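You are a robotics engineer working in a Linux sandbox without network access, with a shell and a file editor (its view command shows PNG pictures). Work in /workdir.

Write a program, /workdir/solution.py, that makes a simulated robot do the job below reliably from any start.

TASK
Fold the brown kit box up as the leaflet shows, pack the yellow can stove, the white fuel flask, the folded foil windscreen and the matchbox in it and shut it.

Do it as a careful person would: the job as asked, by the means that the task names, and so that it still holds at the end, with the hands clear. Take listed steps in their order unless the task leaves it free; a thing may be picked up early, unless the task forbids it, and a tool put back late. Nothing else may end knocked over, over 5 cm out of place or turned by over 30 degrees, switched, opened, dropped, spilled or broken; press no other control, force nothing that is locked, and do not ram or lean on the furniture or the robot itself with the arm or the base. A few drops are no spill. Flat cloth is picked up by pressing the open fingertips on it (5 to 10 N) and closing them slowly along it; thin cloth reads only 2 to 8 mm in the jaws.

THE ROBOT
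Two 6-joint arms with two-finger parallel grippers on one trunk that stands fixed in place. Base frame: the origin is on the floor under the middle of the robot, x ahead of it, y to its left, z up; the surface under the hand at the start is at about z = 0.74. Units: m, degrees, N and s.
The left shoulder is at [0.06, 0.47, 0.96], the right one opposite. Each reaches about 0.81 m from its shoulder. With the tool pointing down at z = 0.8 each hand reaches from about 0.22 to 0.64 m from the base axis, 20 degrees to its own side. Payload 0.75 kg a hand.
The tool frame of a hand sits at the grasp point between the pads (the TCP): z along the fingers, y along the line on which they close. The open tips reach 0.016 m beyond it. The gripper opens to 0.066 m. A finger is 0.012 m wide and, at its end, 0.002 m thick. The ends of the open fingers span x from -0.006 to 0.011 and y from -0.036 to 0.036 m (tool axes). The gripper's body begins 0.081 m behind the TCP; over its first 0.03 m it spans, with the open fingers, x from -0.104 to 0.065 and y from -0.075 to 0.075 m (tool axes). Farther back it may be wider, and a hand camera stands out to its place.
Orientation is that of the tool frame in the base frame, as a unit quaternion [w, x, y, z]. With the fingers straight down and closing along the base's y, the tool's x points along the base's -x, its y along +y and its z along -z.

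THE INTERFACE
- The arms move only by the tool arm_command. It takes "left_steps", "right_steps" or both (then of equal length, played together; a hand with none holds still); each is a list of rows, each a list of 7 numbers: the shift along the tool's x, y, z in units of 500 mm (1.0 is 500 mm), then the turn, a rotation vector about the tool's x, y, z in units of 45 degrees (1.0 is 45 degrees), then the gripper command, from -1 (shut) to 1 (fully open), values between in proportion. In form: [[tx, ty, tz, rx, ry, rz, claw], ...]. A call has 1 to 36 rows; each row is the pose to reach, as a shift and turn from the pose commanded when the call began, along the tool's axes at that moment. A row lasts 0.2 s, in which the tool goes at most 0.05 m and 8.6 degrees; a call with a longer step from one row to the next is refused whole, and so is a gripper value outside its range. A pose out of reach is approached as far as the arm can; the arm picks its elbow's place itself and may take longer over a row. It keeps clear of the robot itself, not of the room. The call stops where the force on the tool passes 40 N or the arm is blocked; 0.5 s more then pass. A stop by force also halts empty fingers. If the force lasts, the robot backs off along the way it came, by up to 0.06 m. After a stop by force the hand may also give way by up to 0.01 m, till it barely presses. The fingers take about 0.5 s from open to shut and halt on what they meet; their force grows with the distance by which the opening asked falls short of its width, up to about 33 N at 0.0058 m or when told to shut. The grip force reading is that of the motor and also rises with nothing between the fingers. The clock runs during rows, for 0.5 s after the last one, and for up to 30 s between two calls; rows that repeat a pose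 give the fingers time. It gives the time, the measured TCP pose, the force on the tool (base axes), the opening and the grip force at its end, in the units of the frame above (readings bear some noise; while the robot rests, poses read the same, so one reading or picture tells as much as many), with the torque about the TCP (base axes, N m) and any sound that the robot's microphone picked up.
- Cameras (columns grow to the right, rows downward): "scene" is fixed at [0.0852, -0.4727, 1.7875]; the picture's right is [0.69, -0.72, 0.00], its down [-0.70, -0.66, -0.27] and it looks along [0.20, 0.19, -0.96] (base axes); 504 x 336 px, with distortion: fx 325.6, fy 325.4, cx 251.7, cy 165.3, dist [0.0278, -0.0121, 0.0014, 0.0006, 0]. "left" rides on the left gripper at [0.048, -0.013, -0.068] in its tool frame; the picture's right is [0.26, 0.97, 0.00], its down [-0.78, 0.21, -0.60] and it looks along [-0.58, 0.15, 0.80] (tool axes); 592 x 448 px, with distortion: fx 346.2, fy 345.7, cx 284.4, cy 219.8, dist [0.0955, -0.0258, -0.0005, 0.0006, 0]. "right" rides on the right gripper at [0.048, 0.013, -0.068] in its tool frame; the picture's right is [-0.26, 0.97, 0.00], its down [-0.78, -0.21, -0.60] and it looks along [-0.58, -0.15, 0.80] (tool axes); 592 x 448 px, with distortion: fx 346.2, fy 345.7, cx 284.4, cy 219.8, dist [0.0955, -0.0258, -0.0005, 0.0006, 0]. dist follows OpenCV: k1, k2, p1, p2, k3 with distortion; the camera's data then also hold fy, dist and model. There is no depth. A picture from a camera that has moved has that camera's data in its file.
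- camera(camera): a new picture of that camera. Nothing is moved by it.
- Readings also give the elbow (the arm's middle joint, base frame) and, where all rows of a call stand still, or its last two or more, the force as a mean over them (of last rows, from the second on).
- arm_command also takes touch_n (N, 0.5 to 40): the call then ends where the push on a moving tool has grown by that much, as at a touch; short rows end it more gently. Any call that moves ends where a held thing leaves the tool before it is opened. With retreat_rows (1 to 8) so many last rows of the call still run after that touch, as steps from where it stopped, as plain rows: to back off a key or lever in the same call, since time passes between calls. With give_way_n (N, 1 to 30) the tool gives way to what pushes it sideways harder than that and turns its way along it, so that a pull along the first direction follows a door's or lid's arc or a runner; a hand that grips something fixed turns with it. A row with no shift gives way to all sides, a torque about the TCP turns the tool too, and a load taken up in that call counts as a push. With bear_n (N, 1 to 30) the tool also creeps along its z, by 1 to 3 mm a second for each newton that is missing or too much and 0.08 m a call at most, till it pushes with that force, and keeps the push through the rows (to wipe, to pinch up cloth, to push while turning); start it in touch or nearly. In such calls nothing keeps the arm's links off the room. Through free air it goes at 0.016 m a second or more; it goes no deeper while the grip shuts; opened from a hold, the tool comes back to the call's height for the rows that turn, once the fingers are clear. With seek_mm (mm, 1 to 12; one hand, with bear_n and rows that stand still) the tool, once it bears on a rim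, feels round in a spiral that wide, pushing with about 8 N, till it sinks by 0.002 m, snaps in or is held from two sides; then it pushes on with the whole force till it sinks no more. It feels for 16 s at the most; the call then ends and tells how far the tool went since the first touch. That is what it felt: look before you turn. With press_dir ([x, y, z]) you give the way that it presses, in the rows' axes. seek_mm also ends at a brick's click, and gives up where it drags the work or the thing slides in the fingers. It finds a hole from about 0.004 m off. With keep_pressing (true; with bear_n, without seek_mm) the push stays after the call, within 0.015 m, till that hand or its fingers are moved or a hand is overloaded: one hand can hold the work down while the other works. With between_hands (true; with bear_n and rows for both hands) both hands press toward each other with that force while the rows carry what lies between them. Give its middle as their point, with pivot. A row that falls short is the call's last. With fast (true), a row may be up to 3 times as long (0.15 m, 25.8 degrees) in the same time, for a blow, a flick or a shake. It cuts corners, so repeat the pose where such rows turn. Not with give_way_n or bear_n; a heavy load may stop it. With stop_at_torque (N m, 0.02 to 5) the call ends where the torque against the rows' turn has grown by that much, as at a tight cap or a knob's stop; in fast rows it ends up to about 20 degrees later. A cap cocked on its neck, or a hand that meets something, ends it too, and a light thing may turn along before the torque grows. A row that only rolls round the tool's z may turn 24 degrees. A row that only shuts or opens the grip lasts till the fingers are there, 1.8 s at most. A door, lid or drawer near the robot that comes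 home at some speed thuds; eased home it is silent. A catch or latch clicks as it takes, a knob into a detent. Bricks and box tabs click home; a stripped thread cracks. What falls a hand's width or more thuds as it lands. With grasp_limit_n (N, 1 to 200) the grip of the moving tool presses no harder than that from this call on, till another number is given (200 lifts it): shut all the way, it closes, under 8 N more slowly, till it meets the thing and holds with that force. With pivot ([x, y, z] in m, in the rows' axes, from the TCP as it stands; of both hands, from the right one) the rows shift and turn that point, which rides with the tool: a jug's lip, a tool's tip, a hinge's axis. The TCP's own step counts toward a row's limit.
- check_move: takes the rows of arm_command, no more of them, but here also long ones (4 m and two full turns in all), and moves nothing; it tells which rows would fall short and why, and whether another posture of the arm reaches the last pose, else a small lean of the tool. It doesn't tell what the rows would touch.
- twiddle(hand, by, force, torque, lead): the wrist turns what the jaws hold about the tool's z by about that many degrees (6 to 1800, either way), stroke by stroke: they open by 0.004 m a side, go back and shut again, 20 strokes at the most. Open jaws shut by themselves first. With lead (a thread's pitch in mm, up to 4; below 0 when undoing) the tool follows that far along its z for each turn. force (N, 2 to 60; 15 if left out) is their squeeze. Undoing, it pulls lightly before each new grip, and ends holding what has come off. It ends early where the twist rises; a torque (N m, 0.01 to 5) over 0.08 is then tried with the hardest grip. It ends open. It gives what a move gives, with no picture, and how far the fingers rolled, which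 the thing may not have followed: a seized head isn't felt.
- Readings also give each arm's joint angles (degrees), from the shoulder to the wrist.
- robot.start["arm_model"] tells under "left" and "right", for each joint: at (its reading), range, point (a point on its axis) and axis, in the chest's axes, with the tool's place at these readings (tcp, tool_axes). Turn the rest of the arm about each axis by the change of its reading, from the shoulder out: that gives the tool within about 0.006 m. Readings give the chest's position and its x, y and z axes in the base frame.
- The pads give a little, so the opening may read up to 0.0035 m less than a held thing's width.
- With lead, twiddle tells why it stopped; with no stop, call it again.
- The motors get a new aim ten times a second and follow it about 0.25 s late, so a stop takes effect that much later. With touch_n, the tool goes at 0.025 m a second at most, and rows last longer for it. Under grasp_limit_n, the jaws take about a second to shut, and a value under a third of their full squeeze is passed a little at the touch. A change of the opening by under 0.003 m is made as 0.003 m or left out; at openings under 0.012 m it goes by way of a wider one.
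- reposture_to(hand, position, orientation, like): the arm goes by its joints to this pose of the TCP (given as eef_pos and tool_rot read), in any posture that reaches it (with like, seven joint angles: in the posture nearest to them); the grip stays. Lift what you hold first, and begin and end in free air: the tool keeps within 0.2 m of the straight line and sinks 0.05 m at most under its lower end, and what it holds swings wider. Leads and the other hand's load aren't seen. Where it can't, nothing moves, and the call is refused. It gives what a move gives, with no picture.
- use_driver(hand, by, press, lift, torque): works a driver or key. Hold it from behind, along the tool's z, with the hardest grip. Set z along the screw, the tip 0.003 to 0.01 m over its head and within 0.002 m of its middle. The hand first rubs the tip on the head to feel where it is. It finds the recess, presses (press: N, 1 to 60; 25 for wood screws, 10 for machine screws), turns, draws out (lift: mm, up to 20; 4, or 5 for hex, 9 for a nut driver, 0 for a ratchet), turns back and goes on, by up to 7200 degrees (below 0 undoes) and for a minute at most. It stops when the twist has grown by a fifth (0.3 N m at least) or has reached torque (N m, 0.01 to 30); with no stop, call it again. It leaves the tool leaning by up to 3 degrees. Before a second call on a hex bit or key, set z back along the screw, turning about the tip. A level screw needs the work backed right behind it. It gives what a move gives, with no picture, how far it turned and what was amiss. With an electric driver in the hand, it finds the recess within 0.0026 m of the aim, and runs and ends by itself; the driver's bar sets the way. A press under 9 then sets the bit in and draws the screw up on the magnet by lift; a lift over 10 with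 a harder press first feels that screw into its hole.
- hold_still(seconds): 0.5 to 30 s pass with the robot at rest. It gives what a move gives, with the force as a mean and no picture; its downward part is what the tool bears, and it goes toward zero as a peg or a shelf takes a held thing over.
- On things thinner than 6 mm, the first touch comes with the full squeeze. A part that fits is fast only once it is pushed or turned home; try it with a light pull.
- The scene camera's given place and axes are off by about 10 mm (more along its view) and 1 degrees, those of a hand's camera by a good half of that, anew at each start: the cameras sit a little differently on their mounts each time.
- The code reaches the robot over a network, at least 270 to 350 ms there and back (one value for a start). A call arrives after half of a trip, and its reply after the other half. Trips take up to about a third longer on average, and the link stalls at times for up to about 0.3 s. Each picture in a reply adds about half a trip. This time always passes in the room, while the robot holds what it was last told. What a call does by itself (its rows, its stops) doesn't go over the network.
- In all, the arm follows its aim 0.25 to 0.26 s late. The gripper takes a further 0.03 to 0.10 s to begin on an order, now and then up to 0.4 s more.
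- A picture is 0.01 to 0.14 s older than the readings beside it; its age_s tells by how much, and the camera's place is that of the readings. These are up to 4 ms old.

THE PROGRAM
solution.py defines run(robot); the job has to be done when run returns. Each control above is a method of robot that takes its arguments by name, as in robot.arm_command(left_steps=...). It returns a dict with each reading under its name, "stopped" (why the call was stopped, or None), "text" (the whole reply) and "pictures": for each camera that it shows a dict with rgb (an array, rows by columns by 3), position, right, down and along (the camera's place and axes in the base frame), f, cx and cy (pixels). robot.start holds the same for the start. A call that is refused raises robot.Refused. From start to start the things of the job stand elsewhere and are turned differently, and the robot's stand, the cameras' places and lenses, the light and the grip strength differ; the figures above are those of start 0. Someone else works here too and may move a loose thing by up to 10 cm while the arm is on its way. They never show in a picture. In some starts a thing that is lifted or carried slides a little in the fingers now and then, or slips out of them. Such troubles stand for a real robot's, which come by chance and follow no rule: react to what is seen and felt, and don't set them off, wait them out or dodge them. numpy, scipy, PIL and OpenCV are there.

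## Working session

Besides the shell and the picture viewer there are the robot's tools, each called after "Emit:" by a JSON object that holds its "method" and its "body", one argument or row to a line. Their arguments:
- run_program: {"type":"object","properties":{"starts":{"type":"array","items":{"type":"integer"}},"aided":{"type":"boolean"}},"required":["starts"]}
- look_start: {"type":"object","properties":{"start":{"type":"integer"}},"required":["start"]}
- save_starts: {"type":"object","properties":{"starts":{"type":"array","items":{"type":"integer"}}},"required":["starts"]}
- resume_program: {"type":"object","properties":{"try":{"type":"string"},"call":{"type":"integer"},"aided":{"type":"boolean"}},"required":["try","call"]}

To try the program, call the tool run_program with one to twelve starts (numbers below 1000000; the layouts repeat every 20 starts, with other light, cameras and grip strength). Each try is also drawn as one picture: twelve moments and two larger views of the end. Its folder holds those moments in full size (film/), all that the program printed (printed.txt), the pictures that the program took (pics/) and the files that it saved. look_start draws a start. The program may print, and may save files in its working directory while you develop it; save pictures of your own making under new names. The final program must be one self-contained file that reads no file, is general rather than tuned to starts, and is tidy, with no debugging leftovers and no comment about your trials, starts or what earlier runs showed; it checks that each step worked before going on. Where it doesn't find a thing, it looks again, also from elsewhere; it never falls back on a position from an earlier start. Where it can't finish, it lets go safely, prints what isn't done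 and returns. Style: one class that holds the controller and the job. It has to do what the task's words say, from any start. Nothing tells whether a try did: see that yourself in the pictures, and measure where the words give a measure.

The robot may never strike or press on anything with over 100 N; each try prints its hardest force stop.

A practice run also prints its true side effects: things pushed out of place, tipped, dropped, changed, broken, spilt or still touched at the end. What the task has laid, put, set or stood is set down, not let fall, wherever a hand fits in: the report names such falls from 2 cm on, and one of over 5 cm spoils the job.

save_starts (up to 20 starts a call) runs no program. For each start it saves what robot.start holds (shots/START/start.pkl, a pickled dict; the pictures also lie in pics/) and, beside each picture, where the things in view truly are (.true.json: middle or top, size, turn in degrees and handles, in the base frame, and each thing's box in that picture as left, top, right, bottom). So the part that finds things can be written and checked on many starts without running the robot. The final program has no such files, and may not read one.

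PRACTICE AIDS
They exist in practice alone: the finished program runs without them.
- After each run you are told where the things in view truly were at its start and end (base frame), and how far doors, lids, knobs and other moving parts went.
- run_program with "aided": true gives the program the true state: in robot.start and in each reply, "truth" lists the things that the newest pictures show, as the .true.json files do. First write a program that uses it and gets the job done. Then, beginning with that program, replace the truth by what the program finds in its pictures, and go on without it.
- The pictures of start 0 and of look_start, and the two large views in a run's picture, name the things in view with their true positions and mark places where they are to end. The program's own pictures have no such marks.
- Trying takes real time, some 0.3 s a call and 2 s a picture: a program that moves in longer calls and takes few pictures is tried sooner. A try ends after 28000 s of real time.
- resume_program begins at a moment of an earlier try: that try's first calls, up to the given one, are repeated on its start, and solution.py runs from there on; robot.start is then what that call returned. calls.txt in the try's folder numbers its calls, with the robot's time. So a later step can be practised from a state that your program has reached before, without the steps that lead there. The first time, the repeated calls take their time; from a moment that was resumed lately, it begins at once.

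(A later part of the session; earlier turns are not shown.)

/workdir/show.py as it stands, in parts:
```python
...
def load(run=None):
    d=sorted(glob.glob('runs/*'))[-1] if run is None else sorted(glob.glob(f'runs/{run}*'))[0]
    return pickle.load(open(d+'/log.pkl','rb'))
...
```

Emit:
{"method": "run_program", "body": {
  "starts": [171,179,169],
  "aided": true
}}

```text
start 171: the program ran to its end; ended at 2935 s after 1305 calls; force stops 3, the hardest at 53 N; side effects: none; picture: runs/105_start171/film.png
truly, at the start (base frame, m): brown kit box middle [0.322, -0.282, 0.741], turned 159.0 degrees; yellow can stove middle [0.383, 0.08, 0.772], turned 118.0 degrees; brown kit box inside top [0.321, -0.283, 0.743], turned 159.0 degrees; white fuel flask middle [0.443, 0.158, 0.761], turned 118.0 degrees; folded foil windscreen middle [0.518, 0.198, 0.758], turned 118.0 degrees; matchbox middle [0.342, 0.155, 0.757], turned -152.0 degrees; kit goods board middle [0.439, 0.156, 0.75], turned 118.0 degrees; brown kit box left side middle [0.437, -0.326, 0.741], turned to 0.0 degrees (shut 90.0, open 0.0); brown kit box front wall middle [0.366, -0.167, 0.741], turned to -0.0 degrees (shut 90.0, open 0.0); brown kit box left front ear middle [0.481, -0.212, 0.741], turned to -0.0 degrees (shut 90.0, open 0.0); brown kit box wall top middle [0.377, -0.139, 0.741], turned to -0.0 degrees (shut 90.0, open 0.0); brown kit box inner wall middle [0.388, -0.112, 0.741], turned to -0.0 degrees (shut 90.0, open 0.0); brown kit box back wall middle [0.277, -0.397, 0.741], turned to -0.0 degrees (shut 90.0, open 0.0); brown kit box right side middle [0.207, -0.237, 0.741], turned to 0.0 degrees (shut 90.0, open 0.0); brown kit box left back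 ear middle [0.392, -0.44, 0.741], turned to 0.0 degrees (shut 90.0, open 0.0); brown kit box right front ear middle [0.251, -0.123, 0.741], turned to -0.0 degrees (shut 90.0, open 0.0)
truly, at the end (base frame, m): brown kit box middle [0.375, -0.289, 0.741], turned -177.0 degrees; brown kit box inside top [0.376, -0.291, 0.743], turned -177.0 degrees; folded foil windscreen middle [0.404, -0.248, 0.752], turned 4.0 degrees; brown kit box back wall middle [0.38, -0.386, 0.768], turned to 87.6 degrees (shut 90.0, open 0.0); brown kit box lid middle [0.376, -0.296, 0.796], turned to 91.3 degrees (shut 90.0, open 0.0); brown kit box right lid wing middle [0.285, -0.296, 0.776], turned to 94.1 degrees (shut 90.0, open 0.0); brown kit box right side middle [0.279, -0.293, 0.768], turned to 89.2 degrees (shut 90.0, open 0.0); kit goods board middle [0.441, 0.153, 0.75], turned 119.0 degrees; brown kit box left side middle [0.472, -0.285, 0.768], turned to 89.2 degrees (shut 90.0, open 0.0); brown kit box wall top middle [0.371, -0.195, 0.795], turned to 78.7 degrees (shut 90.0, open 0.0); brown kit box lid flap middle [0.372, -0.204, 0.776], turned to 88.3 degrees (shut 90.0, open 0.0); brown kit box front wall middle [0.371, -0.192, 0.768], turned to 89.6 degrees (shut 90.0, open 0.0); green camp t-shirt middle [0.661, -0.66, 0.775], its own corners (two of the hem, then the upper outer ends) [[0.742, -0.665, 0.742], [0.666, -0.683, 0.741], [0.645, -0.562, 0.741], [0.722, -0.733, 0.743]], the middle of its top edge [0.572, -0.606, 0.742], 17% lying open; box leaflet middle [0.691, -0.263, 0.873], turned -93.0 degrees
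truly, parts that move: brown kit box left side turns from 90 (shut) to 0 (open) degrees: 0 at the start, 0 to 144.8 on the way, 89.2 at the end; brown kit box front wall turns from 90 (shut) to 0 (open) degrees: -0 at the start, -0.1 to 90.9 on the way, 89.6 at the end; brown kit box left front ear turns from 90 (shut) to 0 (open) degrees: -0 at the start, -19.3 to 142.3 on the way, 89.6 at the end; brown kit box wall top turns from 90 (shut) to 0 (open) degrees: -0 at the start, -0 to 84.7 on the way, 78.7 at the end; brown kit box inner wall turns from 90 (shut) to 0 (open) degrees: -0 at the start, -0 to 155 on the way, 100.4 at the end; brown kit box back wall turns from 90 (shut) to 0 (open) degrees: -0 at the start, -4.1 to 87.6 on the way, 87.6 at the end; brown kit box right side turns from 90 (shut) to 0 (open) degrees: 0 at the start, 0 to 146.9 on the way, 89.2 at the end; brown kit box left back ear turns from 90 (shut) to 0 (open) degrees: 0 at the start, -19.6 to 136.9 on the way, 89.6 at the end
The box is folded, packed and shut.

start 179: the program ran to its end; ended at 2565 s after 1095 calls; force stops 2, the hardest at 44 N; side effects: none; picture: runs/105_start179/film.png
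truly, at the start (base frame, m): brown kit box middle [0.327, -0.15, 0.741], turned 162.0 degrees; yellow can stove middle [0.538, 0.259, 0.772], turned -109.0 degrees; brown kit box inside top [0.327, -0.152, 0.743], turned 162.0 degrees; white fuel flask middle [0.44, 0.251, 0.761], turned -109.0 degrees; folded foil windscreen middle [0.359, 0.279, 0.758], turned -109.0 degrees; matchbox middle [0.51, 0.179, 0.757], turned -19.0 degrees; brown kit box front wall middle [0.365, -0.033, 0.741], turned to -0.0 degrees (shut 90.0, open 0.0); brown kit box wall top middle [0.374, -0.004, 0.741], turned to -0.0 degrees (shut 90.0, open 0.0); brown kit box inner wall middle [0.383, 0.024, 0.741], turned to -0.0 degrees (shut 90.0, open 0.0); brown kit box right front ear middle [0.247, 0.004, 0.741], turned to -0.0 degrees (shut 90.0, open 0.0); kit goods board middle [0.444, 0.249, 0.75], turned -109.0 degrees; brown kit box left front ear middle [0.482, -0.071, 0.741], turned to -0.0 degrees (shut 90.0, open 0.0); brown kit box right side middle [0.21, -0.113, 0.741], turned to 0.0 degrees (shut 90.0, open 0.0); brown kit box left side middle [0.444, -0.188, 0.741], turned to 0.0 degrees (shut 90.0, open 0.0); brown kit box back wall middle [0.29, -0.267, 0.741], turned to -0.0 degrees (shut 90.0, open 0.0); brown kit box right back ear middle [0.173, -0.229, 0.741], turned to 0.0 degrees (shut 90.0, open 0.0)
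truly, at the end (base frame, m): brown kit box middle [0.37, -0.289, 0.741], turned 179.0 degrees; brown kit box inside top [0.37, -0.291, 0.743], turned 179.0 degrees; matchbox middle [0.316, -0.251, 0.751], turned -179.0 degrees; brown kit box back wall middle [0.369, -0.387, 0.768], turned to 87.7 degrees (shut 90.0, open 0.0); brown kit box lid middle [0.37, -0.296, 0.794], turned to 92.8 degrees (shut 90.0, open 0.0); kit goods board middle [0.444, 0.249, 0.75], turned -109.0 degrees; brown kit box right lid wing middle [0.28, -0.292, 0.773], turned to 93.6 degrees (shut 90.0, open 0.0); brown kit box right side middle [0.274, -0.288, 0.768], turned to 89.4 degrees (shut 90.0, open 0.0); brown kit box left side middle [0.467, -0.29, 0.768], turned to 89.4 degrees (shut 90.0, open 0.0); brown kit box wall top middle [0.372, -0.196, 0.795], turned to 85.5 degrees (shut 90.0, open 0.0); brown kit box lid flap middle [0.372, -0.204, 0.771], turned to 87.0 degrees (shut 90.0, open 0.0); brown kit box front wall middle [0.372, -0.192, 0.768], turned to 89.5 degrees (shut 90.0, open 0.0); green camp t-shirt middle [0.66, -0.56, 0.774], its own corners (two of the hem, then the upper outer ends) [[0.742, -0.565, 0.742], [0.666, -0.583, 0.741], [0.645, -0.462, 0.741], [0.722, -0.633, 0.743]], the middle of its top edge [0.567, -0.51, 0.742], 17% lying open; checked dish towel middle [0.712, 0.222, 0.761], its own corners [[0.712, 0.08, 0.741], [0.664, 0.184, 0.741], [0.761, 0.314, 0.741], [0.789, 0.217, 0.742]], 20% lying open
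truly, parts that move: brown kit box front wall turns from 90 (shut) to 0 (open) degrees: -0 at the start, -0.1 to 90.5 on the way, 89.5 at the end; brown kit box wall top turns from 90 (shut) to 0 (open) degrees: -0 at the start, -0 to 87.3 on the way, 85.5 at the end; brown kit box inner wall turns from 90 (shut) to 0 (open) degrees: -0 at the start, -0 to 155.1 on the way, 93.7 at the end; brown kit box right front ear turns from 90 (shut) to 0 (open) degrees: -0 at the start, -37.4 to 136.2 on the way, 89.6 at the end; brown kit box left front ear turns from 90 (shut) to 0 (open) degrees: -0 at the start, -28.1 to 136.5 on the way, 89.6 at the end; brown kit box right side turns from 90 (shut) to 0 (open) degrees: 0 at the start, 0 to 150.6 on the way, 89.4 at the end; brown kit box left side turns from 90 (shut) to 0 (open) degrees: 0 at the start, 0 to 148.3 on the way, 89.4 at the end; brown kit box back wall turns from 90 (shut) to 0 (open) degrees: -0 at the start, -2.5 to 87.7 on the way, 87.7 at the end
The box is folded, packed and shut.

start 169: the program ran to its end; ended at 2567 s after 1093 calls; force stops 2, the hardest at 41 N; side effects: none; picture: runs/105_start169/film.png
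truly, at the start (base frame, m): brown kit box middle [0.448, -0.284, 0.741], turned 179.0 degrees; yellow can stove middle [0.558, 0.227, 0.772], turned -50.0 degrees; brown kit box inside top [0.448, -0.286, 0.743], turned 179.0 degrees; white fuel flask middle [0.516, 0.139, 0.761], turned -50.0 degrees; folded foil windscreen middle [0.451, 0.084, 0.758], turned -50.0 degrees; matchbox middle [0.613, 0.163, 0.757], turned 40.0 degrees; brown kit box front wall middle [0.451, -0.161, 0.741], turned to -0.0 degrees (shut 90.0, open 0.0); brown kit box right side middle [0.325, -0.282, 0.741], turned to 0.0 degrees (shut 90.0, open 0.0); brown kit box wall top middle [0.452, -0.131, 0.741], turned to -0.0 degrees (shut 90.0, open 0.0); brown kit box right front ear middle [0.328, -0.159, 0.741], turned to -0.0 degrees (shut 90.0, open 0.0); brown kit box inner wall middle [0.452, -0.102, 0.741], turned to -0.0 degrees (shut 90.0, open 0.0); brown kit box left side middle [0.572, -0.287, 0.741], turned to 0.0 degrees (shut 90.0, open 0.0); brown kit box left front ear middle [0.574, -0.164, 0.741], turned to -0.0 degrees (shut 90.0, open 0.0); brown kit box back wall middle [0.446, -0.407, 0.741], turned to -0.0 degrees (shut 90.0, open 0.0); brown kit box right back ear middle [0.323, -0.404, 0.741], turned to 0.0 degrees (shut 90.0, open 0.0); brown kit box left back ear middle [0.569, -0.409, 0.741], turned to 0.0 degrees (shut 90.0, open 0.0)
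truly, at the end (base frame, m): brown kit box middle [0.374, -0.293, 0.741], turned -180.0 degrees; brown kit box inside top [0.374, -0.295, 0.743], turned -180.0 degrees; matchbox middle [0.32, -0.257, 0.751], turned -178.0 degrees; brown kit box back wall middle [0.374, -0.391, 0.768], turned to 87.6 degrees (shut 90.0, open 0.0); brown kit box lid middle [0.374, -0.3, 0.794], turned to 92.4 degrees (shut 90.0, open 0.0); brown kit box right lid wing middle [0.282, -0.297, 0.774], turned to 90.5 degrees (shut 90.0, open 0.0); brown kit box right side middle [0.277, -0.293, 0.768], turned to 89.3 degrees (shut 90.0, open 0.0); brown kit box left side middle [0.471, -0.293, 0.768], turned to 89.3 degrees (shut 90.0, open 0.0); brown kit box wall top middle [0.374, -0.199, 0.795], turned to 79.8 degrees (shut 90.0, open 0.0); brown kit box lid flap middle [0.374, -0.208, 0.772], turned to 87.4 degrees (shut 90.0, open 0.0); kit goods board middle [0.519, 0.142, 0.75], turned -50.0 degrees; brown kit box front wall middle [0.374, -0.196, 0.768], turned to 89.6 degrees (shut 90.0, open 0.0)
truly, parts that move: brown kit box front wall turns from 90 (shut) to 0 (open) degrees: -0 at the start, -0.1 to 93.9 on the way, 89.6 at the end; brown kit box right side turns from 90 (shut) to 0 (open) degrees: 0 at the start, 0 to 136.8 on the way, 89.3 at the end; brown kit box wall top turns from 90 (shut) to 0 (open) degrees: -0 at the start, -1.8 to 82.1 on the way, 79.8 at the end; brown kit box right front ear turns from 90 (shut) to 0 (open) degrees: -0 at the start, -4.4 to 138.2 on the way, 89.6 at the end; brown kit box inner wall turns from 90 (shut) to 0 (open) degrees: -0 at the start, -0 to 155 on the way, 99.3 at the end; brown kit box left side turns from 90 (shut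) to 0 (open) degrees: 0 at the start, 0 to 144.8 on the way, 89.3 at the end; brown kit box left front ear turns from 90 (shut) to 0 (open) degrees: -0 at the start, -19.2 to 138.4 on the way, 89.6 at the end; brown kit box back wall turns from 90 (shut) to 0 (open) degrees: -0 at the start, -2.3 to 87.6 on the way, 87.6 at the end
The box is folded, packed and shut.
```

```bash
cd /workdir; ls runs/105*; for d in runs/105*; do echo $d; grep -c . $d/out.txt; grep -n 'STEP\|TROUBLE\|limit\|blocked\|!\|latched\|DONE' $d/out.txt | cut -c1-170; done
```

```text
runs/105_start169:
calls.txt
film
film.png
log.pkl
out.txt
pics
printed.txt
rgb0.pkl
rgb1.pkl
rgb2.pkl
solution.py

runs/105_start171:
calls.txt
film
film.png
log.pkl
out.txt
pics
printed.txt
rgb0.pkl
rgb1.pkl
rgb2.pkl
rgb3.pkl
solution.py

runs/105_start179:
calls.txt
film
film.png
log.pkl
out.txt
pics
printed.txt
rgb0.pkl
rgb1.pkl
rgb2.pkl
solution.py
runs/105_start169
354
1:#0 STEP calibrate e[0 0 0] F[-1 1 1] w65.9/0 b[448 -284]-1   
15:#35 STEP fold_sides e[-0 1 -3] F[4 -1 -0] w65.9/0 b[448 -284]-1   
73:#227 STEP fold_ears e[-1 -1 -2] F[-2 0 -5] w65.4/0 b[468 -390]-9   
92:#285 STEP fold_front e[0 -0 -4] F[-1 0 -5] w65.9/0 b[424 -397]-7   
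97:#307  to 45 tilt 40 w 54 e[0 0 0] F[-1 1 2] w51.8/5 b[423 -402]-6 T=8 I=36   ol passed its limit at 40 N (the readings are from after the stop); the com
143:V#438 r .74 .72 .70! p-1,2,-0 e-0.8,2.2,-0.1 F:42/51 VAGUE front wall
160:#501 latched? e[-0 1 -5] F[1 0 -4] w30.4/0 b[375 -295]0 F=54 T=2 I=93 SL=84 eRF=82 eLF=84  
170:#534 latched? e[-0 -0 -4] F[-0 0 -5] w30.2/0 b[371 -302]-1 F=54 T=2 SL=86 eRF=82 eLF=85  
191:#581 latched? e[-1 3 -4] F[2 1 -4] w29.8/0 b[372 -272]-1 T=80  
196:#590 STEP fold_lid_edges e[1 0 -5] F[-2 0 -5] w0.0/0 b[372 -272]-1   
232:#721  to 50 tilt 39 w 46 e[0 0 0] F[-2 -0 2] w41.8/10 b[393 -368]1 wL=52   ol passed its limit at 41 N (the readings are from after the stop); the com
285:#863 STEP pack e[-0 1 -3] F[0 0 -5] w65.9/0 b[441 -387]4   
333:#1045 STEP close e[0 -0 -2] F[10 2 -1] w65.8/0 b[441 -387]4   
354:#1093 DONE e[-3 -0 -8] F[-0 0 2] w65.9/0 b[374 -293]0 F=90 T=80 I=99 SR=89 SL=89 eRF=90 eRB=90 B=88 L=92 wL=94 wR=90 fl=87  
runs/105_start171
415
1:#0 STEP calibrate e[0 0 0] F[-0 0 1] w65.9/0 b[322 -282]-21   
12:#29 STEP fold_sides e[-2 -1 -1] F[4 1 0] w65.9/0 b[322 -282]-21   
78:#250 STEP fold_ears e[1 2 -2] F[7 1 -1] w65.9/0 b[477 -390]-7   
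97:#309 STEP fold_front e[-1 -0 -3] F[1 0 -5] w65.9/0 b[410 -371]-4   
102:#331  to 45 tilt 40 w 55 e[0 0 0] F[-2 -0 0] w50.2/0 b[409 -378]-4 I=12   ol passed its limit at 40 N (the readings are from after the stop); the com
159:#509 latched? e[3 2 4] F[0 0 -5] w30.7/0 b[375 -310]4 F=49 I=94 eRF=83  
192:#574 latched? e[-3 3 -5] F[2 1 -4] w30.7/0 b[362 -280]-2 F=53 T=35 I=85 eRF=86 eLF=86  
200:#604 latched? e[5 3 16] F[1 2 -4] w29.8/0 b[369 -315]-1 F=48 T=39 I=79 SR=88 SL=87 eRF=85 eLF=85  
221:#652 latched? e[-1 1 -4] F[1 1 -4] w29.8/0 b[363 -273]-2 T=80  
226:#661 STEP fold_lid_edges e[-0 -1 -4] F[1 1 -5] w0.0/0 b[363 -273]-2   
270:#839  to 49 tilt 40 w 46 e[0 0 0] F[-2 1 2] w41.9/8 b[392 -369]1 wL=49   ol passed its limit at 42 N (the readings are from after the stop); the com
329:#1006 STEP pack e[3 -0 -3] F[1 0 -5] w65.6/0 b[430 -384]4   
394:#1253 STEP close e[0 -1 -3] F[5 1 -2] w65.9/0 b[431 -384]4   
415:#1305 DONE e[-2 -2 -0] F[2 1 0] w65.9/0 b[375 -289]3 F=90 T=79 I=100 SR=89 SL=89 eRF=90 eRB=90 B=88 L=91 wL=94 wR=94 fl=88  
runs/105_start179
356
1:#0 STEP calibrate e[0 0 0] F[0 -0 0] w66.0/0 b[327 -150]-18   
15:#34 STEP fold_sides e[3 -0 -1] F[-1 0 -1] w66.0/0 b[327 -150]-18   
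90:V#287 r .78 .78 .78! p-4,1,0 e-4.3,0.9,0.5 SR:84/89 eLB:1/-12 eRF:0/-18 eRB:0/-18 VAGUE near side
94:#296 STEP fold_ears e[1 1 0] F[8 2 0] w66.0/0 b[449 -382]-9   
99:V#311 r .76 .76 .76! p-1,0,0 e-1.1,0.2,0.2 eLB:1/-12 eRF:3/-17 eRB:0/-18
114:#354 STEP fold_front e[1 -0 -4] F[-0 -1 -5] w66.0/0 b[403 -391]-10   
189:#563 latched? e[1 4 3] F[0 0 -4] w30.1/0 b[365 -270]-2 T=82  
194:#573 STEP fold_lid_edges e[-0 -0 -4] F[-1 -1 -5] w0.0/15 b[365 -270]-2   
201:#599  to 45 tilt 40 w 50 e[0 0 0] F[-3 1 2] w44.4/0 b[397 -372]2 fl=15   ol passed its limit at 40 N (the readings are from after the stop); the com
232:#701  to 44 tilt 40 w 47 e[0 0 0] F[-6 1 4] w37.7/0 b[387 -372]1 wL=8   ol passed its limit at 44 N (the readings are from after the stop); the com
288:#861 STEP pack e[0 0 0] F[2 -0 3] w66.0/0 b[433 -379]3   
335:#1043 STEP close e[-0 -1 -2] F[6 1 -1] w65.8/0 b[433 -379]3   
356:#1095 DONE e[-4 -0 -6] F[2 0 -1] w66.0/0 b[370 -289]-1 F=90 T=86 I=94 SR=89 SL=89 eRF=90 eRB=90 B=88 L=93 wL=97 wR=94 fl=87  
```

View /workdir/runs/105_start171/film.png

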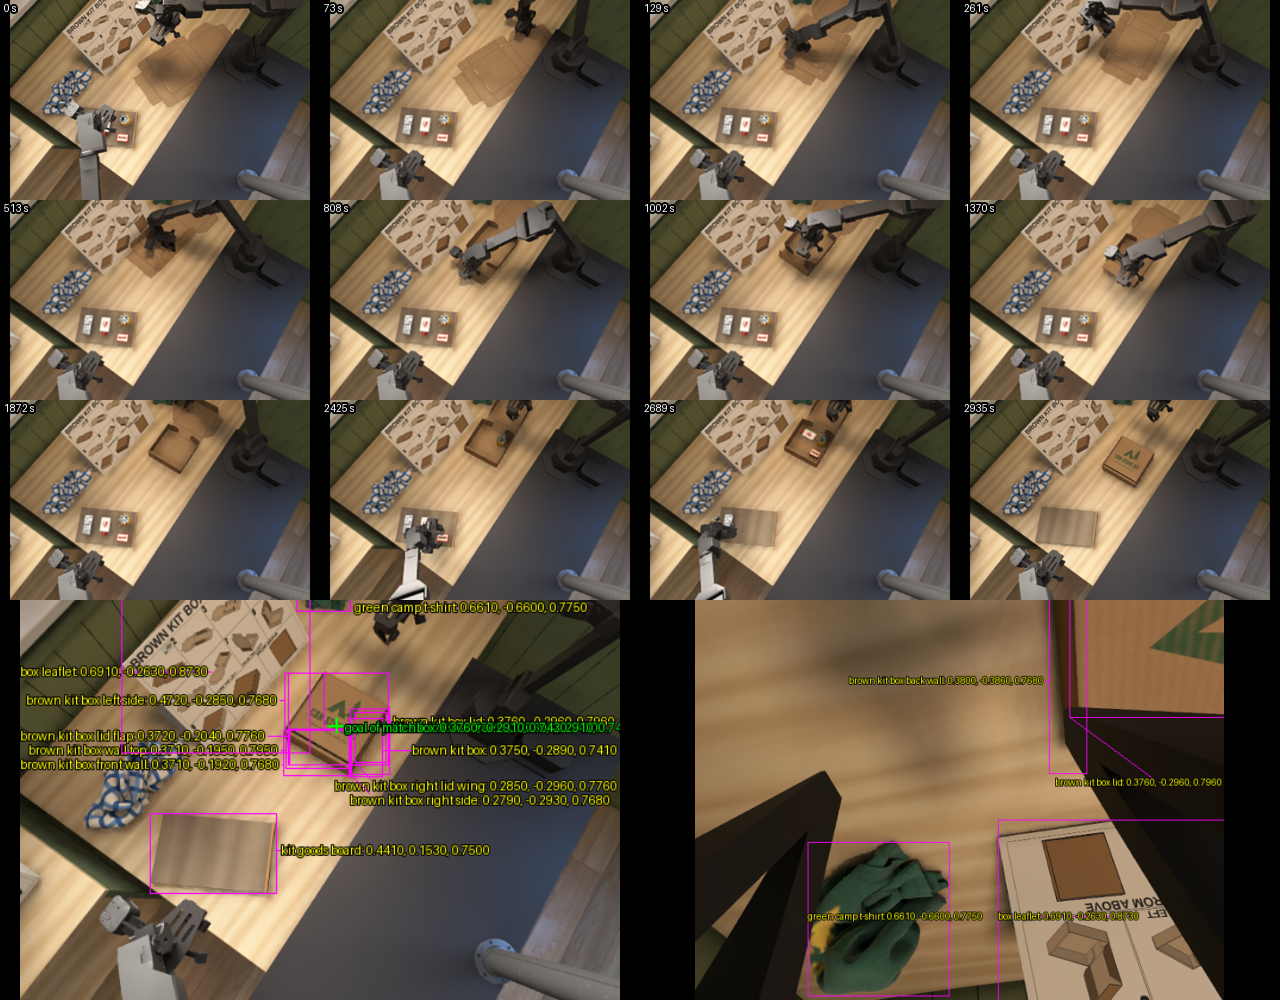

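```bash
cd /workdir && sed -n 145,225p runs/105_start171/out.txt | cut -c1-140 | sed 's/  */ /g'; echo; sed -n 141,180p runs/105_start169/out.txt | cut -c1-140| sed 's/  */ /g'
```

```text
#463 to 73 tilt 39 w 56 e[-4 -13 -3] F[-9 -7 33] w48.3/0 b[426 -394]-3 F=82 eRF=88 eLF=88 
#466 released e[-0 -1 -5] F[1 -0 -5] w65.9/0 b[426 -394]-3 F=46 eRF=82 eLF=84 
V#468 r .81 .80 .81 p-2,-3,-0 e-0.1,1.0,-0.2 F:42/46
V#470 r .91 p-0,1,-0 e-0.1,1.3,-0.2 
#475 shifted e[-2 -2 -5] F[1 -0 -4] w30.1/0 b[368 -282]1 F=44 SL=87 
V#477 r .88 p3,7,-1 e0.2,1.6,0.1 
V#481 l .81 .81 .81 p0,2,0 e-0.7,2.5,0.3 
V#483 l .85 .84 .84 p-1,2,0 e-0.7,2.1,0.2 
#493 stood e[-5 -5 -4] F[-1 0 11] w41.0/0 b[372 -306]4 F=76 SR=83 SL=84 eRF=87 eLF=87 
#498 thumb on e[3 -6 11] F[-3 4 6] w0.0/26 b[373 -307]4 I=105 
#499 thumb 10 e[2 -5 11] F[-0 2 21] w0.0/26 b[373 -307]4 
#501 unpinned 42 e[5 2 3] F[-1 -1 -4] w65.9/0 b[373 -306]4 F=69 SL=83 eLF=86 
#502 over e[4 3 6] F[-5 -5 2] w45.4/0 b[373 -306]4 I=107 
#503 swept 30 e[2 2 16] F[-0 1 14] w37.1/3 b[373 -306]4 TILT3 I=108 SR=84 SL=84 B=-3 
#509 latched? e[3 2 4] F[0 0 -5] w30.7/0 b[375 -310]4 F=49 I=94 eRF=83 
V#512 r .74 .75 .81 p-8,30,-3 e4.1,1.3,-0.0 F:60/49 T:21/2 I:90/94
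#517 shifted e[-1 0 -7] F[1 1 -5] w30.1/0 b[368 -279]1 SL=87 
V#519 r .84 .84 .77 p3,4,-1 e5.0,0.7,-0.0 F:59/48 T:19/2
#529 stood e[-2 -2 -1] F[3 2 21] w55.0/0 b[367 -293]1 F=81 SL=85 eRF=88 eLF=88 
#534 thumb on e[2 -3 9] F[-4 8 6] w0.0/26 b[367 -293]1 I=108 
#535 thumb 10 e[-3 -4 8] F[-2 1 19] w0.0/26 b[367 -293]1 I=110 
#536 unpinned 34 e[-1 -1 -4] F[1 -0 -6] w65.9/0 b[367 -292]0 TILT2 I=113 SR=86 
#537 over e[-0 2 -1] F[-1 -1 1] w46.4/0 b[367 -290]0 TILT11 F=86 T=4 I=128 SR=90 SL=90 eRF=89 
#538 swept 30 e[-2 -1 -5] F[8 7 -4] w36.5/0 b[365 -290]0 TILT12 I=130 
#539 swept 60 e[-2 1 4] F[-9 -5 10] w25.0/11 b[365 -287]-1 TILT18 F=90 T=16 I=138 eLF=90 
#540 swept 90 e[-1 0 5] F[-10 -7 13] w21.4/18 b[366 -282]-1 TILT25 T=38 I=130 
#541 squeezed e[-1 3 5] F[-6 -3 11] w19.5/17 b[366 -281]-1 TILT27 T=48 I=126 
#541 e[-4 3 -8] F[1 -4 15] w0.0/26 b[366 -281]-1 TILT27 
#542 thumb 25 e[-4 9 -8] F[-6 17 28] w0.0/26 b[366 -277]-1 TILT31 T=58 I=121 
#545 thumb 31 e[-5 11 -15] F[0 2 30] w0.0/26 b[366 -269]-1 TILT41 T=61 I=118 
#545 e[-1 11 -1] F[1 5 6] w24.3/15 b[366 -269]-1 TILT41 
#548 thumb 35 e[-4 17 -27] F[-1 0 31] w0.0/26 b[361 -256]-4 TILT56 
#548 e[-2 10 -5] F[0 4 8] w29.4/13 b[361 -256]-4 TILT56 
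#551 thumb 38 e[-5 17 -28] F[5 -10 33] w0.0/26 b[361 -255]-4 TILT56 T=63 I=117 
#551 e[-3 10 -5] F[-1 5 11] w29.4/15 b[361 -255]-4 TILT56 
#554 thumb 39 e[-5 17 -28] F[0 2 35] w0.0/26 b[360 -255]-4 TILT56 
#554 e[-3 9 -5] F[5 10 17] w29.4/20 b[360 -255]-4 TILT56 
#557 thumb 39 e[-6 17 -28] F[1 -0 34] w0.0/26 b[359 -255]-4 TILT56 T=65 I=115 
#557 e[-3 9 -5] F[5 9 16] w30.1/7 b[359 -255]-4 TILT56 
#560 thumb 39 e[-6 16 -28] F[1 -2 34] w0.0/26 b[359 -255]-4 TILT56 T=63 I=117 
#560 e[-4 9 -5] F[5 10 16] w29.8/32 b[359 -255]-4 TILT56 
#563 thumb 39 e[-7 16 -29] F[1 -3 34] w0.0/26 b[358 -255]-4 TILT56 
#563 e[-4 9 -5] F[-3 2 19] w30.1/14 b[358 -255]-4 TILT56 
#566 thumb 40 e[-7 16 -29] F[-2 4 32] w0.0/26 b[358 -254]-4 TILT57 T=67 I=113 
#566 e[-5 9 -6] F[4 9 21] w30.4/7 b[358 -254]-4 TILT57 
#569 thumb 41 e[-8 16 -29] F[2 -5 33] w0.0/26 b[357 -254]-4 TILT57 T=68 I=112 
#569 e[-5 9 -6] F[4 8 22] w30.7/20 b[357 -254]-4 TILT57 
#574 latched? e[-3 3 -5] F[2 1 -4] w30.7/0 b[362 -280]-2 F=53 T=35 I=85 eRF=86 eLF=86 
V#576 r .85 .84 .82 p11,2,3 e5.0,1.3,0.1 T:20/35 I:97/85
#589 stood e[-5 -4 -7] F[6 4 -4] w50.9/0 b[363 -313]-3 T=31 I=87 SR=88 SL=88 
#594 thumb on e[4 -2 6] F[-8 16 6] w0.0/26 b[364 -314]-2 
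#595 thumb 10 e[4 -1 5] F[5 -10 20] w0.0/26 b[365 -314]-2 T=40 I=78 B=-2 
#596 unpinned 33 e[7 6 15] F[-1 -2 -5] w63.7/0 b[368 -313]-1 T=42 I=76 
#597 over e[6 6 17] F[-7 -7 2] w45.8/0 b[368 -313]-1 F=51 
#598 swept 30 e[5 5 13] F[8 8 -5] w35.8/0 b[368 -313]-1 SR=89 SL=89 
#604 latched? e[5 3 16] F[1 2 -4] w29.8/0 b[369 -315]-1 F=48 T=39 I=79 SR=88 SL=87 eRF=85 eLF=85 
V#607 r .61 .63 .83 p-2,36,-1 e5.4,0.7,0.6 T:21/39 I:97/79
#612 shifted e[-1 -1 -6] F[-0 -0 -5] w30.1/0 b[369 -279]1 
V#614 r .84 .85 .85 p2,4,-1 e4.8,0.5,-0.1 T:20/38 I:98/79
V#617 l .81 .81 .81 p5,1,-0 e3.8,1.1,-0.1 T:23/38 I:95/79
V#619 l .81 .79 .84 p4,1,-0 e-1.5,2.1,-0.3 T:22/38 I:95/79
#628 stood e[-3 -3 -1] F[-3 0 26] w49.9/6 b[369 -279]1 F=91 T=31 I=83 SR=86 eRF=100 eLF=101 
#633 thumb on e[0 -1 11] F[-2 9 3] w0.6/0 b[369 -279]1 SL=86 
#634 thumb 10 e[-3 -1 6] F[4 -6 15] w0.6/0 b[369 -279]1 
#635 unpinned 37 e[-1 4 -3] F[2 2 -6] w64.0/1 b[368 -278]0 F=84 T=37 I=90 eRF=89 eLF=89 
#636 over e[-0 2 -3] F[-6 -6 1] w46.1/0 b[362 -282]-3 TILT2 T=42 I=87 SR=88 SL=88 
#637 swept 30 e[-2 -0 -4] F[6 7 -1] w36.2/0 b[360 -283]-4 TILT3 I=89 B=-3 
#638 swept 60 e[1 2 -1] F[-4 -4 4] w23.4/0 b[359 -281]-4 TILT9 F=89 T=56 I=107 SR=89 SL=89 
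#639 swept 90 e[1 -1 1] F[-10 -8 9] w10.2/19 b[360 -278]-4 TILT8 F=90 T=61 I=119 
#640 squeezed e[1 -0 1] F[-9 -8 9] w9.9/19 b[360 -278]-4 TILT8 
#640 e[-7 1 -3] F[2 -6 14] w0.6/0 b[360 -278]-4 TILT8 
#641 thumb 25 e[-7 3 1] F[-4 9 27] w0.6/0 b[362 -276]-2 TILT3 
#644 thumb 32 e[-7 4 0] F[1 -3 31] w0.6/1 b[362 -275]-2 TILT3 T=69 I=111 
#644 e[1 1 -0] F[-3 -1 13] w9.0/20 b[362 -275]-2 TILT3 
#647 thumb 34 e[-7 5 -1] F[5 -13 34] w0.6/0 b[362 -274]-3 TILT3 T=82 I=98 heard:click, click
#647 e[1 3 -1] F[-1 -1 14] w9.3/21 b[362 -274]-3 TILT3 heard:click, click
#652 latched? e[-1 1 -4] F[1 1 -4] w29.8/0 b[363 -273]-2 T=80 
V#654 r .88 p4,-4,3 e1.1,0.4,0.2 
#659 pressed e[-1 -2 -0] F[-5 -4 28] w0.0/1 b[363 -273]-2 T=82 
#660 held e[-1 -2 -1] F[-2 -1 28] w0.0/1 b[363 -273]-2 T=85 I=96 
#661 off e[-0 -1 -4] F[1 1 -5] w0.0/0 b[363 -273]-2 T=84 

#433 to 102 tilt 42 w 41 e[-2 6 -1] F[4 7 15] w36.5/2 b[430 -415]-7 F=92 eRF=98 eLF=98 
#436 released e[0 -1 -3] F[-0 1 -5] w65.9/0 b[430 -420]-7 F=51 I=88 eRF=82 eLF=82 
V#438 r .74 .72 .70! p-1,2,-0 e-0.8,2.2,-0.1 F:42/51 VAGUE front wall
V#440 r .86 .86 .87 p-1,2,-0 e-0.8,-0.3,0.0 F:53/51
#447 slid e[5 -14 0] F[-1 -6 10] w0.0/0 b[434 -387]-7 
V#450 r .90 p-4,-6,0 e-1.5,-0.7,0.5 
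V#452 r .91 p-2,-1,1 e-1.5,-0.6,0.6 
#459 slid e[6 -8 -0] F[-0 -6 10] w0.3/0 b[390 -299]-2 
V#462 r .91 p-14,12,2 e-2.3,-1.2,0.4 
#469 slid e[4 -7 0] F[4 -1 6] w0.0/0 b[375 -276]0 
V#472 r .91 p-3,-6,-0 e-2.6,-1.8,-0.0 
V#476 l .79 .80 .80 p-3,-2,-0 e-2.7,-1.2,0.0 
V#478 l .89 p-3,-1,0 e-2.8,-1.1,-0.0 
#487 stood e[-2 -3 -2] F[-1 2 18] w48.3/4 b[374 -275]0 F=93 T=2 I=87 SR=78 eRF=106 eLF=108 
#492 thumb on e[1 -2 11] F[-4 9 5] w0.0/0 b[374 -275]0 eLF=110 
#493 thumb 10 e[-0 -2 10] F[-1 1 19] w0.0/0 b[374 -275]0 T=4 eRF=107 
#494 unpinned 38 e[1 -2 -4] F[-2 -2 -5] w65.9/0 b[374 -275]0 I=89 SR=80 eLF=106 
#495 over e[0 -1 -2] F[-8 -9 2] w45.1/0 b[374 -276]-1 I=92 eRF=106 
#496 swept 30 e[-0 0 11] F[-0 2 15] w37.1/4 b[375 -274]0 F=92 I=96 SR=82 SL=82 eLF=105 
#501 latched? e[-0 1 -5] F[1 0 -4] w30.4/0 b[375 -295]0 F=54 T=2 I=93 SL=84 eRF=82 eLF=84 
V#503 r .54 .53 .89 p-4,19,-0 e-1.6,-1.9,-0.3 T:18/2 I:83/93
#508 shifted e[-0 0 -5] F[-0 -1 -6] w30.1/0 b[370 -279]0 SL=86 eLF=85 
V#510 r .89 p0,-1,-1 e-1.8,-2.4,0.1 T:19/2 I:82/93
#520 stood e[-4 -3 -2] F[-1 1 23] w48.2/2 b[371 -279]0 F=94 T=5 I=86 SR=79 SL=80 eRF=110 eLF=118 
#525 thumb on e[3 -0 10] F[-3 14 5] w0.0/0 b[371 -279]0 eLF=115 
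#526 thumb 10 e[-2 -1 9] F[3 -3 18] w0.0/0 b[371 -279]0 eRF=111 
#527 unpinned 38 e[-0 -2 -5] F[-1 -0 -7] w65.9/0 b[370 -279]0 I=89 
#528 over e[-0 -1 -2] F[-6 -6 0] w45.1/0 b[369 -280]-1 I=92 SR=81 SL=82 eRF=110 eLF=114 
#529 swept 30 e[-0 -2 12] F[-1 0 17] w37.1/5 b[370 -280]-1 F=92 I=94 
#534 latched? e[-0 -0 -4] F[-0 0 -5] w30.2/0 b[371 -302]-1 F=54 T=2 SL=86 eRF=82 eLF=85 
V#536 r .64 .59 .90 p-3,21,1 e-2.3,-1.8,0.6 T:17/2 I:84/93
#541 shifted e[1 1 -4] F[-1 -1 -5] w30.1/0 b[373 -278]0 
V#543 r .90 p-3,-2,-1 e-2.5,-2.0,-0.1 T:19/2 I:82/93
#554 stood e[-3 -3 -1] F[1 0 23] w48.2/3 b[373 -278]0 F=93 T=5 I=87 SR=79 SL=81 eRF=108 eLF=116 
#559 thumb on e[1 -4 13] F[-3 4 4] w0.0/0 b[373 -278]0 eLF=115 
#560 thumb 10 e[1 -2 9] F[2 -6 18] w0.0/0 b[373 -278]0 
#561 unpinned 38 e[1 -1 -4] F[2 1 -5] w65.9/0 b[373 -278]0 F=92 I=92 SR=81 eRF=106 eLF=100 
#562 over e[1 -1 -2] F[-8 -7 2] w46.6/0 b[372 -279]-1 F=90 T=3 I=100 SR=83 eRF=102 eLF=90 
#563 swept 30 e[-1 2 -1] F[6 7 2] w36.2/1 b[371 -279]-1 T=7 I=113 eRF=90 
#564 swept 60 e[0 -1 7] F[-11 -9 17] w29.8/18 b[373 -277]-1 T=16 I=118 SL=84 
```

```bash
cd /workdir && cat > t31.py <<'E'
import pickle,glob,sys
for d in sorted(glob.glob(f'/workdir/runs/{sys.argv[1]}*')):
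    L=pickle.load(open(d+'/log.pkl','rb'))
    print(d[-12:],'; '.join(f"{o['n']} {o['stopped'][11:90].split('(the read')[0].replace('the force on the tool passed its limit at','')}" for o in L if o.get('stopped') and 'left the tool' not in o['stopped']),[o['n'] for o in L if any('out of reach' in k for k in o)])
E
python3 t31.py 105; sed -n 60,113p runs/105_start179/out.txt | cut -c1-140| sed 's/  */ /g'
```

```text
105_start169 307 row 10 (right hand):  40 N ; 721 row 13 (right hand):  41 N  []
105_start171 331 row 10 (right hand):  40 N ; 580 row 5 (right hand):  53 N ; 839 row 13 (right hand):  42 N  []
105_start179 599 row 11 (right hand):  40 N ; 701 row 13 (right hand):  44 N  []
#196 released e[-2 -1 -6] F[-1 -1 -6] w66.0/0 b[412 -386]3 SL=88 eLF=-12 eLB=-12 
V#199 r .87 .87 .87 p-1,-0,-1 e-0.3,-0.5,0.1 SL:88/88 eLF:0/-12 eLB:1/-12
V#202 r .91 p-0,-1,0 e-2.0,-0.2,0.2 eLB:1/-12
#207 shifted e[-1 -1 -6] F[-1 -0 -6] w30.1/0 b[446 -380]-7 
V#209 r .92 p2,-2,-1 e-1.9,-0.6,-0.5 eLB:1/-12
#224 to 0 tilt -1 w 57 e[-1 -1 -0] F[-8 -2 24] w55.4/8 b[449 -381]-8 SR=2 
#225 to 10 tilt 9 w 57 e[1 -1 -1] F[-9 -3 21] w55.2/7 b[449 -380]-8 SR=12 
#226 to 30 tilt 27 w 56 e[5 -2 -2] F[-8 -2 23] w54.3/8 b[449 -380]-8 SR=30 
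#227 to 44 tilt 41 w 56 e[5 -2 -3] F[-8 -2 25] w49.9/8 b[449 -380]-8 SR=41 
#230 released e[-1 -1 -2] F[-1 -1 -6] w66.0/0 b[451 -381]-8 SR=19 
V#232 r .91 p0,-1,0 e-2.5,-0.6,0.0 SR:17/19 eLB:1/-12
#240 to 37 tilt 15 w 62 e[4 -1 -1] F[-4 -1 17] w60.3/8 b[451 -381]-8 SR=38 
#241 to 52 tilt 27 w 60 e[7 -1 -1] F[-6 -1 21] w56.8/6 b[451 -381]-8 SR=52 
#242 to 66 tilt 39 w 58 e[5 -1 -3] F[-10 -1 27] w51.3/6 b[451 -381]-8 SR=63 
#245 released e[-1 -2 -1] F[-1 -0 -6] w65.1/0 b[456 -383]-8 SR=34 
V#247 r .90 p-1,0,0 e-3.1,-0.7,-0.6 SR:37/34 eLB:1/-12
#256 to 56 tilt 13 w 57 e[6 -1 -1] F[-3 -0 17] w50.6/3 b[456 -383]-8 SR=65 
#257 to 76 tilt 23 w 49 e[5 -1 -2] F[-6 -0 21] w43.7/0 b[456 -383]-8 SR=82 
#258 to 95 tilt 30 w 39 e[2 -0 -2] F[-8 -1 20] w33.4/0 b[456 -383]-8 SR=99 
#259 to 114 tilt 42 w 31 e[2 -0 -2] F[-8 0 19] w25.1/0 b[456 -383]-8 SR=117 
#260 to 129 tilt 42 w 18 e[-2 -0 -1] F[-14 -1 20] w13.6/0 b[456 -383]-8 SR=128 
#262 to 143 tilt 42 w 13 e[1 1 -1] F[-12 -2 12] w8.5/0 b[467 -385]-9 SR=124 
#265 released e[2 0 2] F[-1 -1 -6] w65.8/0 b[473 -387]-10 SR=72 
V#268 r .78 .78 .90 p-13,2,1 e-1.3,0.1,0.5 SR:71/72 eLB:1/-12
#276 to 91 tilt 26 w 62 e[3 -0 -1] F[-8 -1 15] w57.7/0 b[473 -387]-10 SR=94 
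#277 to 111 tilt 42 w 52 e[2 -0 -2] F[-11 -1 18] w46.9/0 b[473 -387]-10 SR=114 
#278 to 130 tilt 42 w 35 e[-1 -0 -2] F[-11 -0 17] w30.1/0 b[473 -387]-10 SR=132 
#279 to 145 tilt 42 w 28 e[-3 0 -1] F[-11 -1 17] w24.6/5 b[473 -387]-10 SR=140 eRF=-11 eRB=-11 
#280 to 160 tilt 42 w 20 e[-6 1 1] F[-18 -2 22] w20.0/10 b[474 -387]-10 SR=145 eRF=-18 eRB=-18 
#284 released e[2 1 1] F[-0 0 -6] w65.5/0 b[483 -389]-10 SR=89 
V#287 r .78 .78 .78! p-4,1,0 e-4.3,0.9,0.5 SR:84/89 eLB:1/-12 eRF:0/-18 eRB:0/-18 VAGUE near side
V#289 r .80 .81 .81 p-4,1,0 e-2.8,-0.7,-0.3 SR:89/89 eLB:1/-12 eRF:1/-18 eRB:0/-18
#294 shifted e[-0 -0 -6] F[-1 -0 -5] w30.1/0 b[449 -382]-9 
V#296 r .83 .81 .82 p-1,0,1 e-0.7,-0.1,0.0 eLB:1/-12 eRF:3/-18 eRB:0/-18
#296 STEP fold_ears e[1 1 0] F[8 2 0] w66.0/0 b[449 -382]-9 
V#298 r .83 .83 .83 p-1,-0,0 e-1.0,-0.2,0.0 eLF:-0/-12 eRF:3/-18 eRB:0/-18
#303 ear folded e[-5 1 -6] F[-9 -1 6] w2.3/17 b[454 -396]-1 SL=87 eLF=136 
#307 ear released e[-2 -0 -8] F[-1 -0 -4] w30.1/0 b[455 -397]-2 eLF=81 
V#309 r .87 p-7,15,-7 e-1.1,0.2,0.2 eLF:81/81 eRF:3/-17 eRB:0/-18
V#311 r .76 .76 .76! p-1,0,0 e-1.1,0.2,0.2 eLB:1/-12 eRF:3/-17 eRB:0/-18
V#313 r .82 .81 .81 p-1,0,0 e-1.8,-0.4,0.4 eLB:1/-12 eRF:2/-17 eRB:0/-18
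#317 ear folded e[-3 0 -5] F[-9 -2 8] w2.3/17 b[463 -389]-7 eLB=139 
#321 ear released e[-1 0 -8] F[-1 -1 -5] w30.1/0 b[464 -388]-7 eLB=83 
V#323 r .83 .83 .83 p-11,-9,5 e-2.4,-1.1,0.1 eLB:81/83 eRF:2/-17 eRB:0/-18
#328 shifted e[-2 0 -7] F[-1 0 -5] w30.1/0 b[428 -383]-5 SL=89 
V#330 r .85 .85 .85 p-2,1,1 e-2.3,-0.7,0.7 eRF:2/-17 eRB:0/-18
V#332 r .83 .83 .82 p-2,-1,1 e0.2,-0.4,0.1 eRF:2/-17 eRB:1/-18
#336 ear folded e[-3 -1 -4] F[7 1 -3] w2.3/16 b[417 -379]-1 eRB=140 
#340 ear released e[-2 -1 -1] F[-1 1 -6] w30.1/0 b[418 -377]-2 eRB=84 
V#342 r .86 .86 .86 p10,-6,-3 e0.6,-0.4,-0.0 eRF:2/-17 eRB:83/84
V#344 r .83 .84 .84 p1,-0,-0 e0.9,-0.0,0.6 eRF:2/-17
#348 ear folded e[-3 -1 -4] F[7 4 -2] w2.3/17 b[403 -392]-9 eRF=136 
#352 ear released e[-1 -0 -3] F[-0 -2 -5] w30.1/0 b[403 -391]-10 eRF=81 
V#354 r .90 p16,14,9 e0.8,0.7,-0.2 eRF:81/81
```

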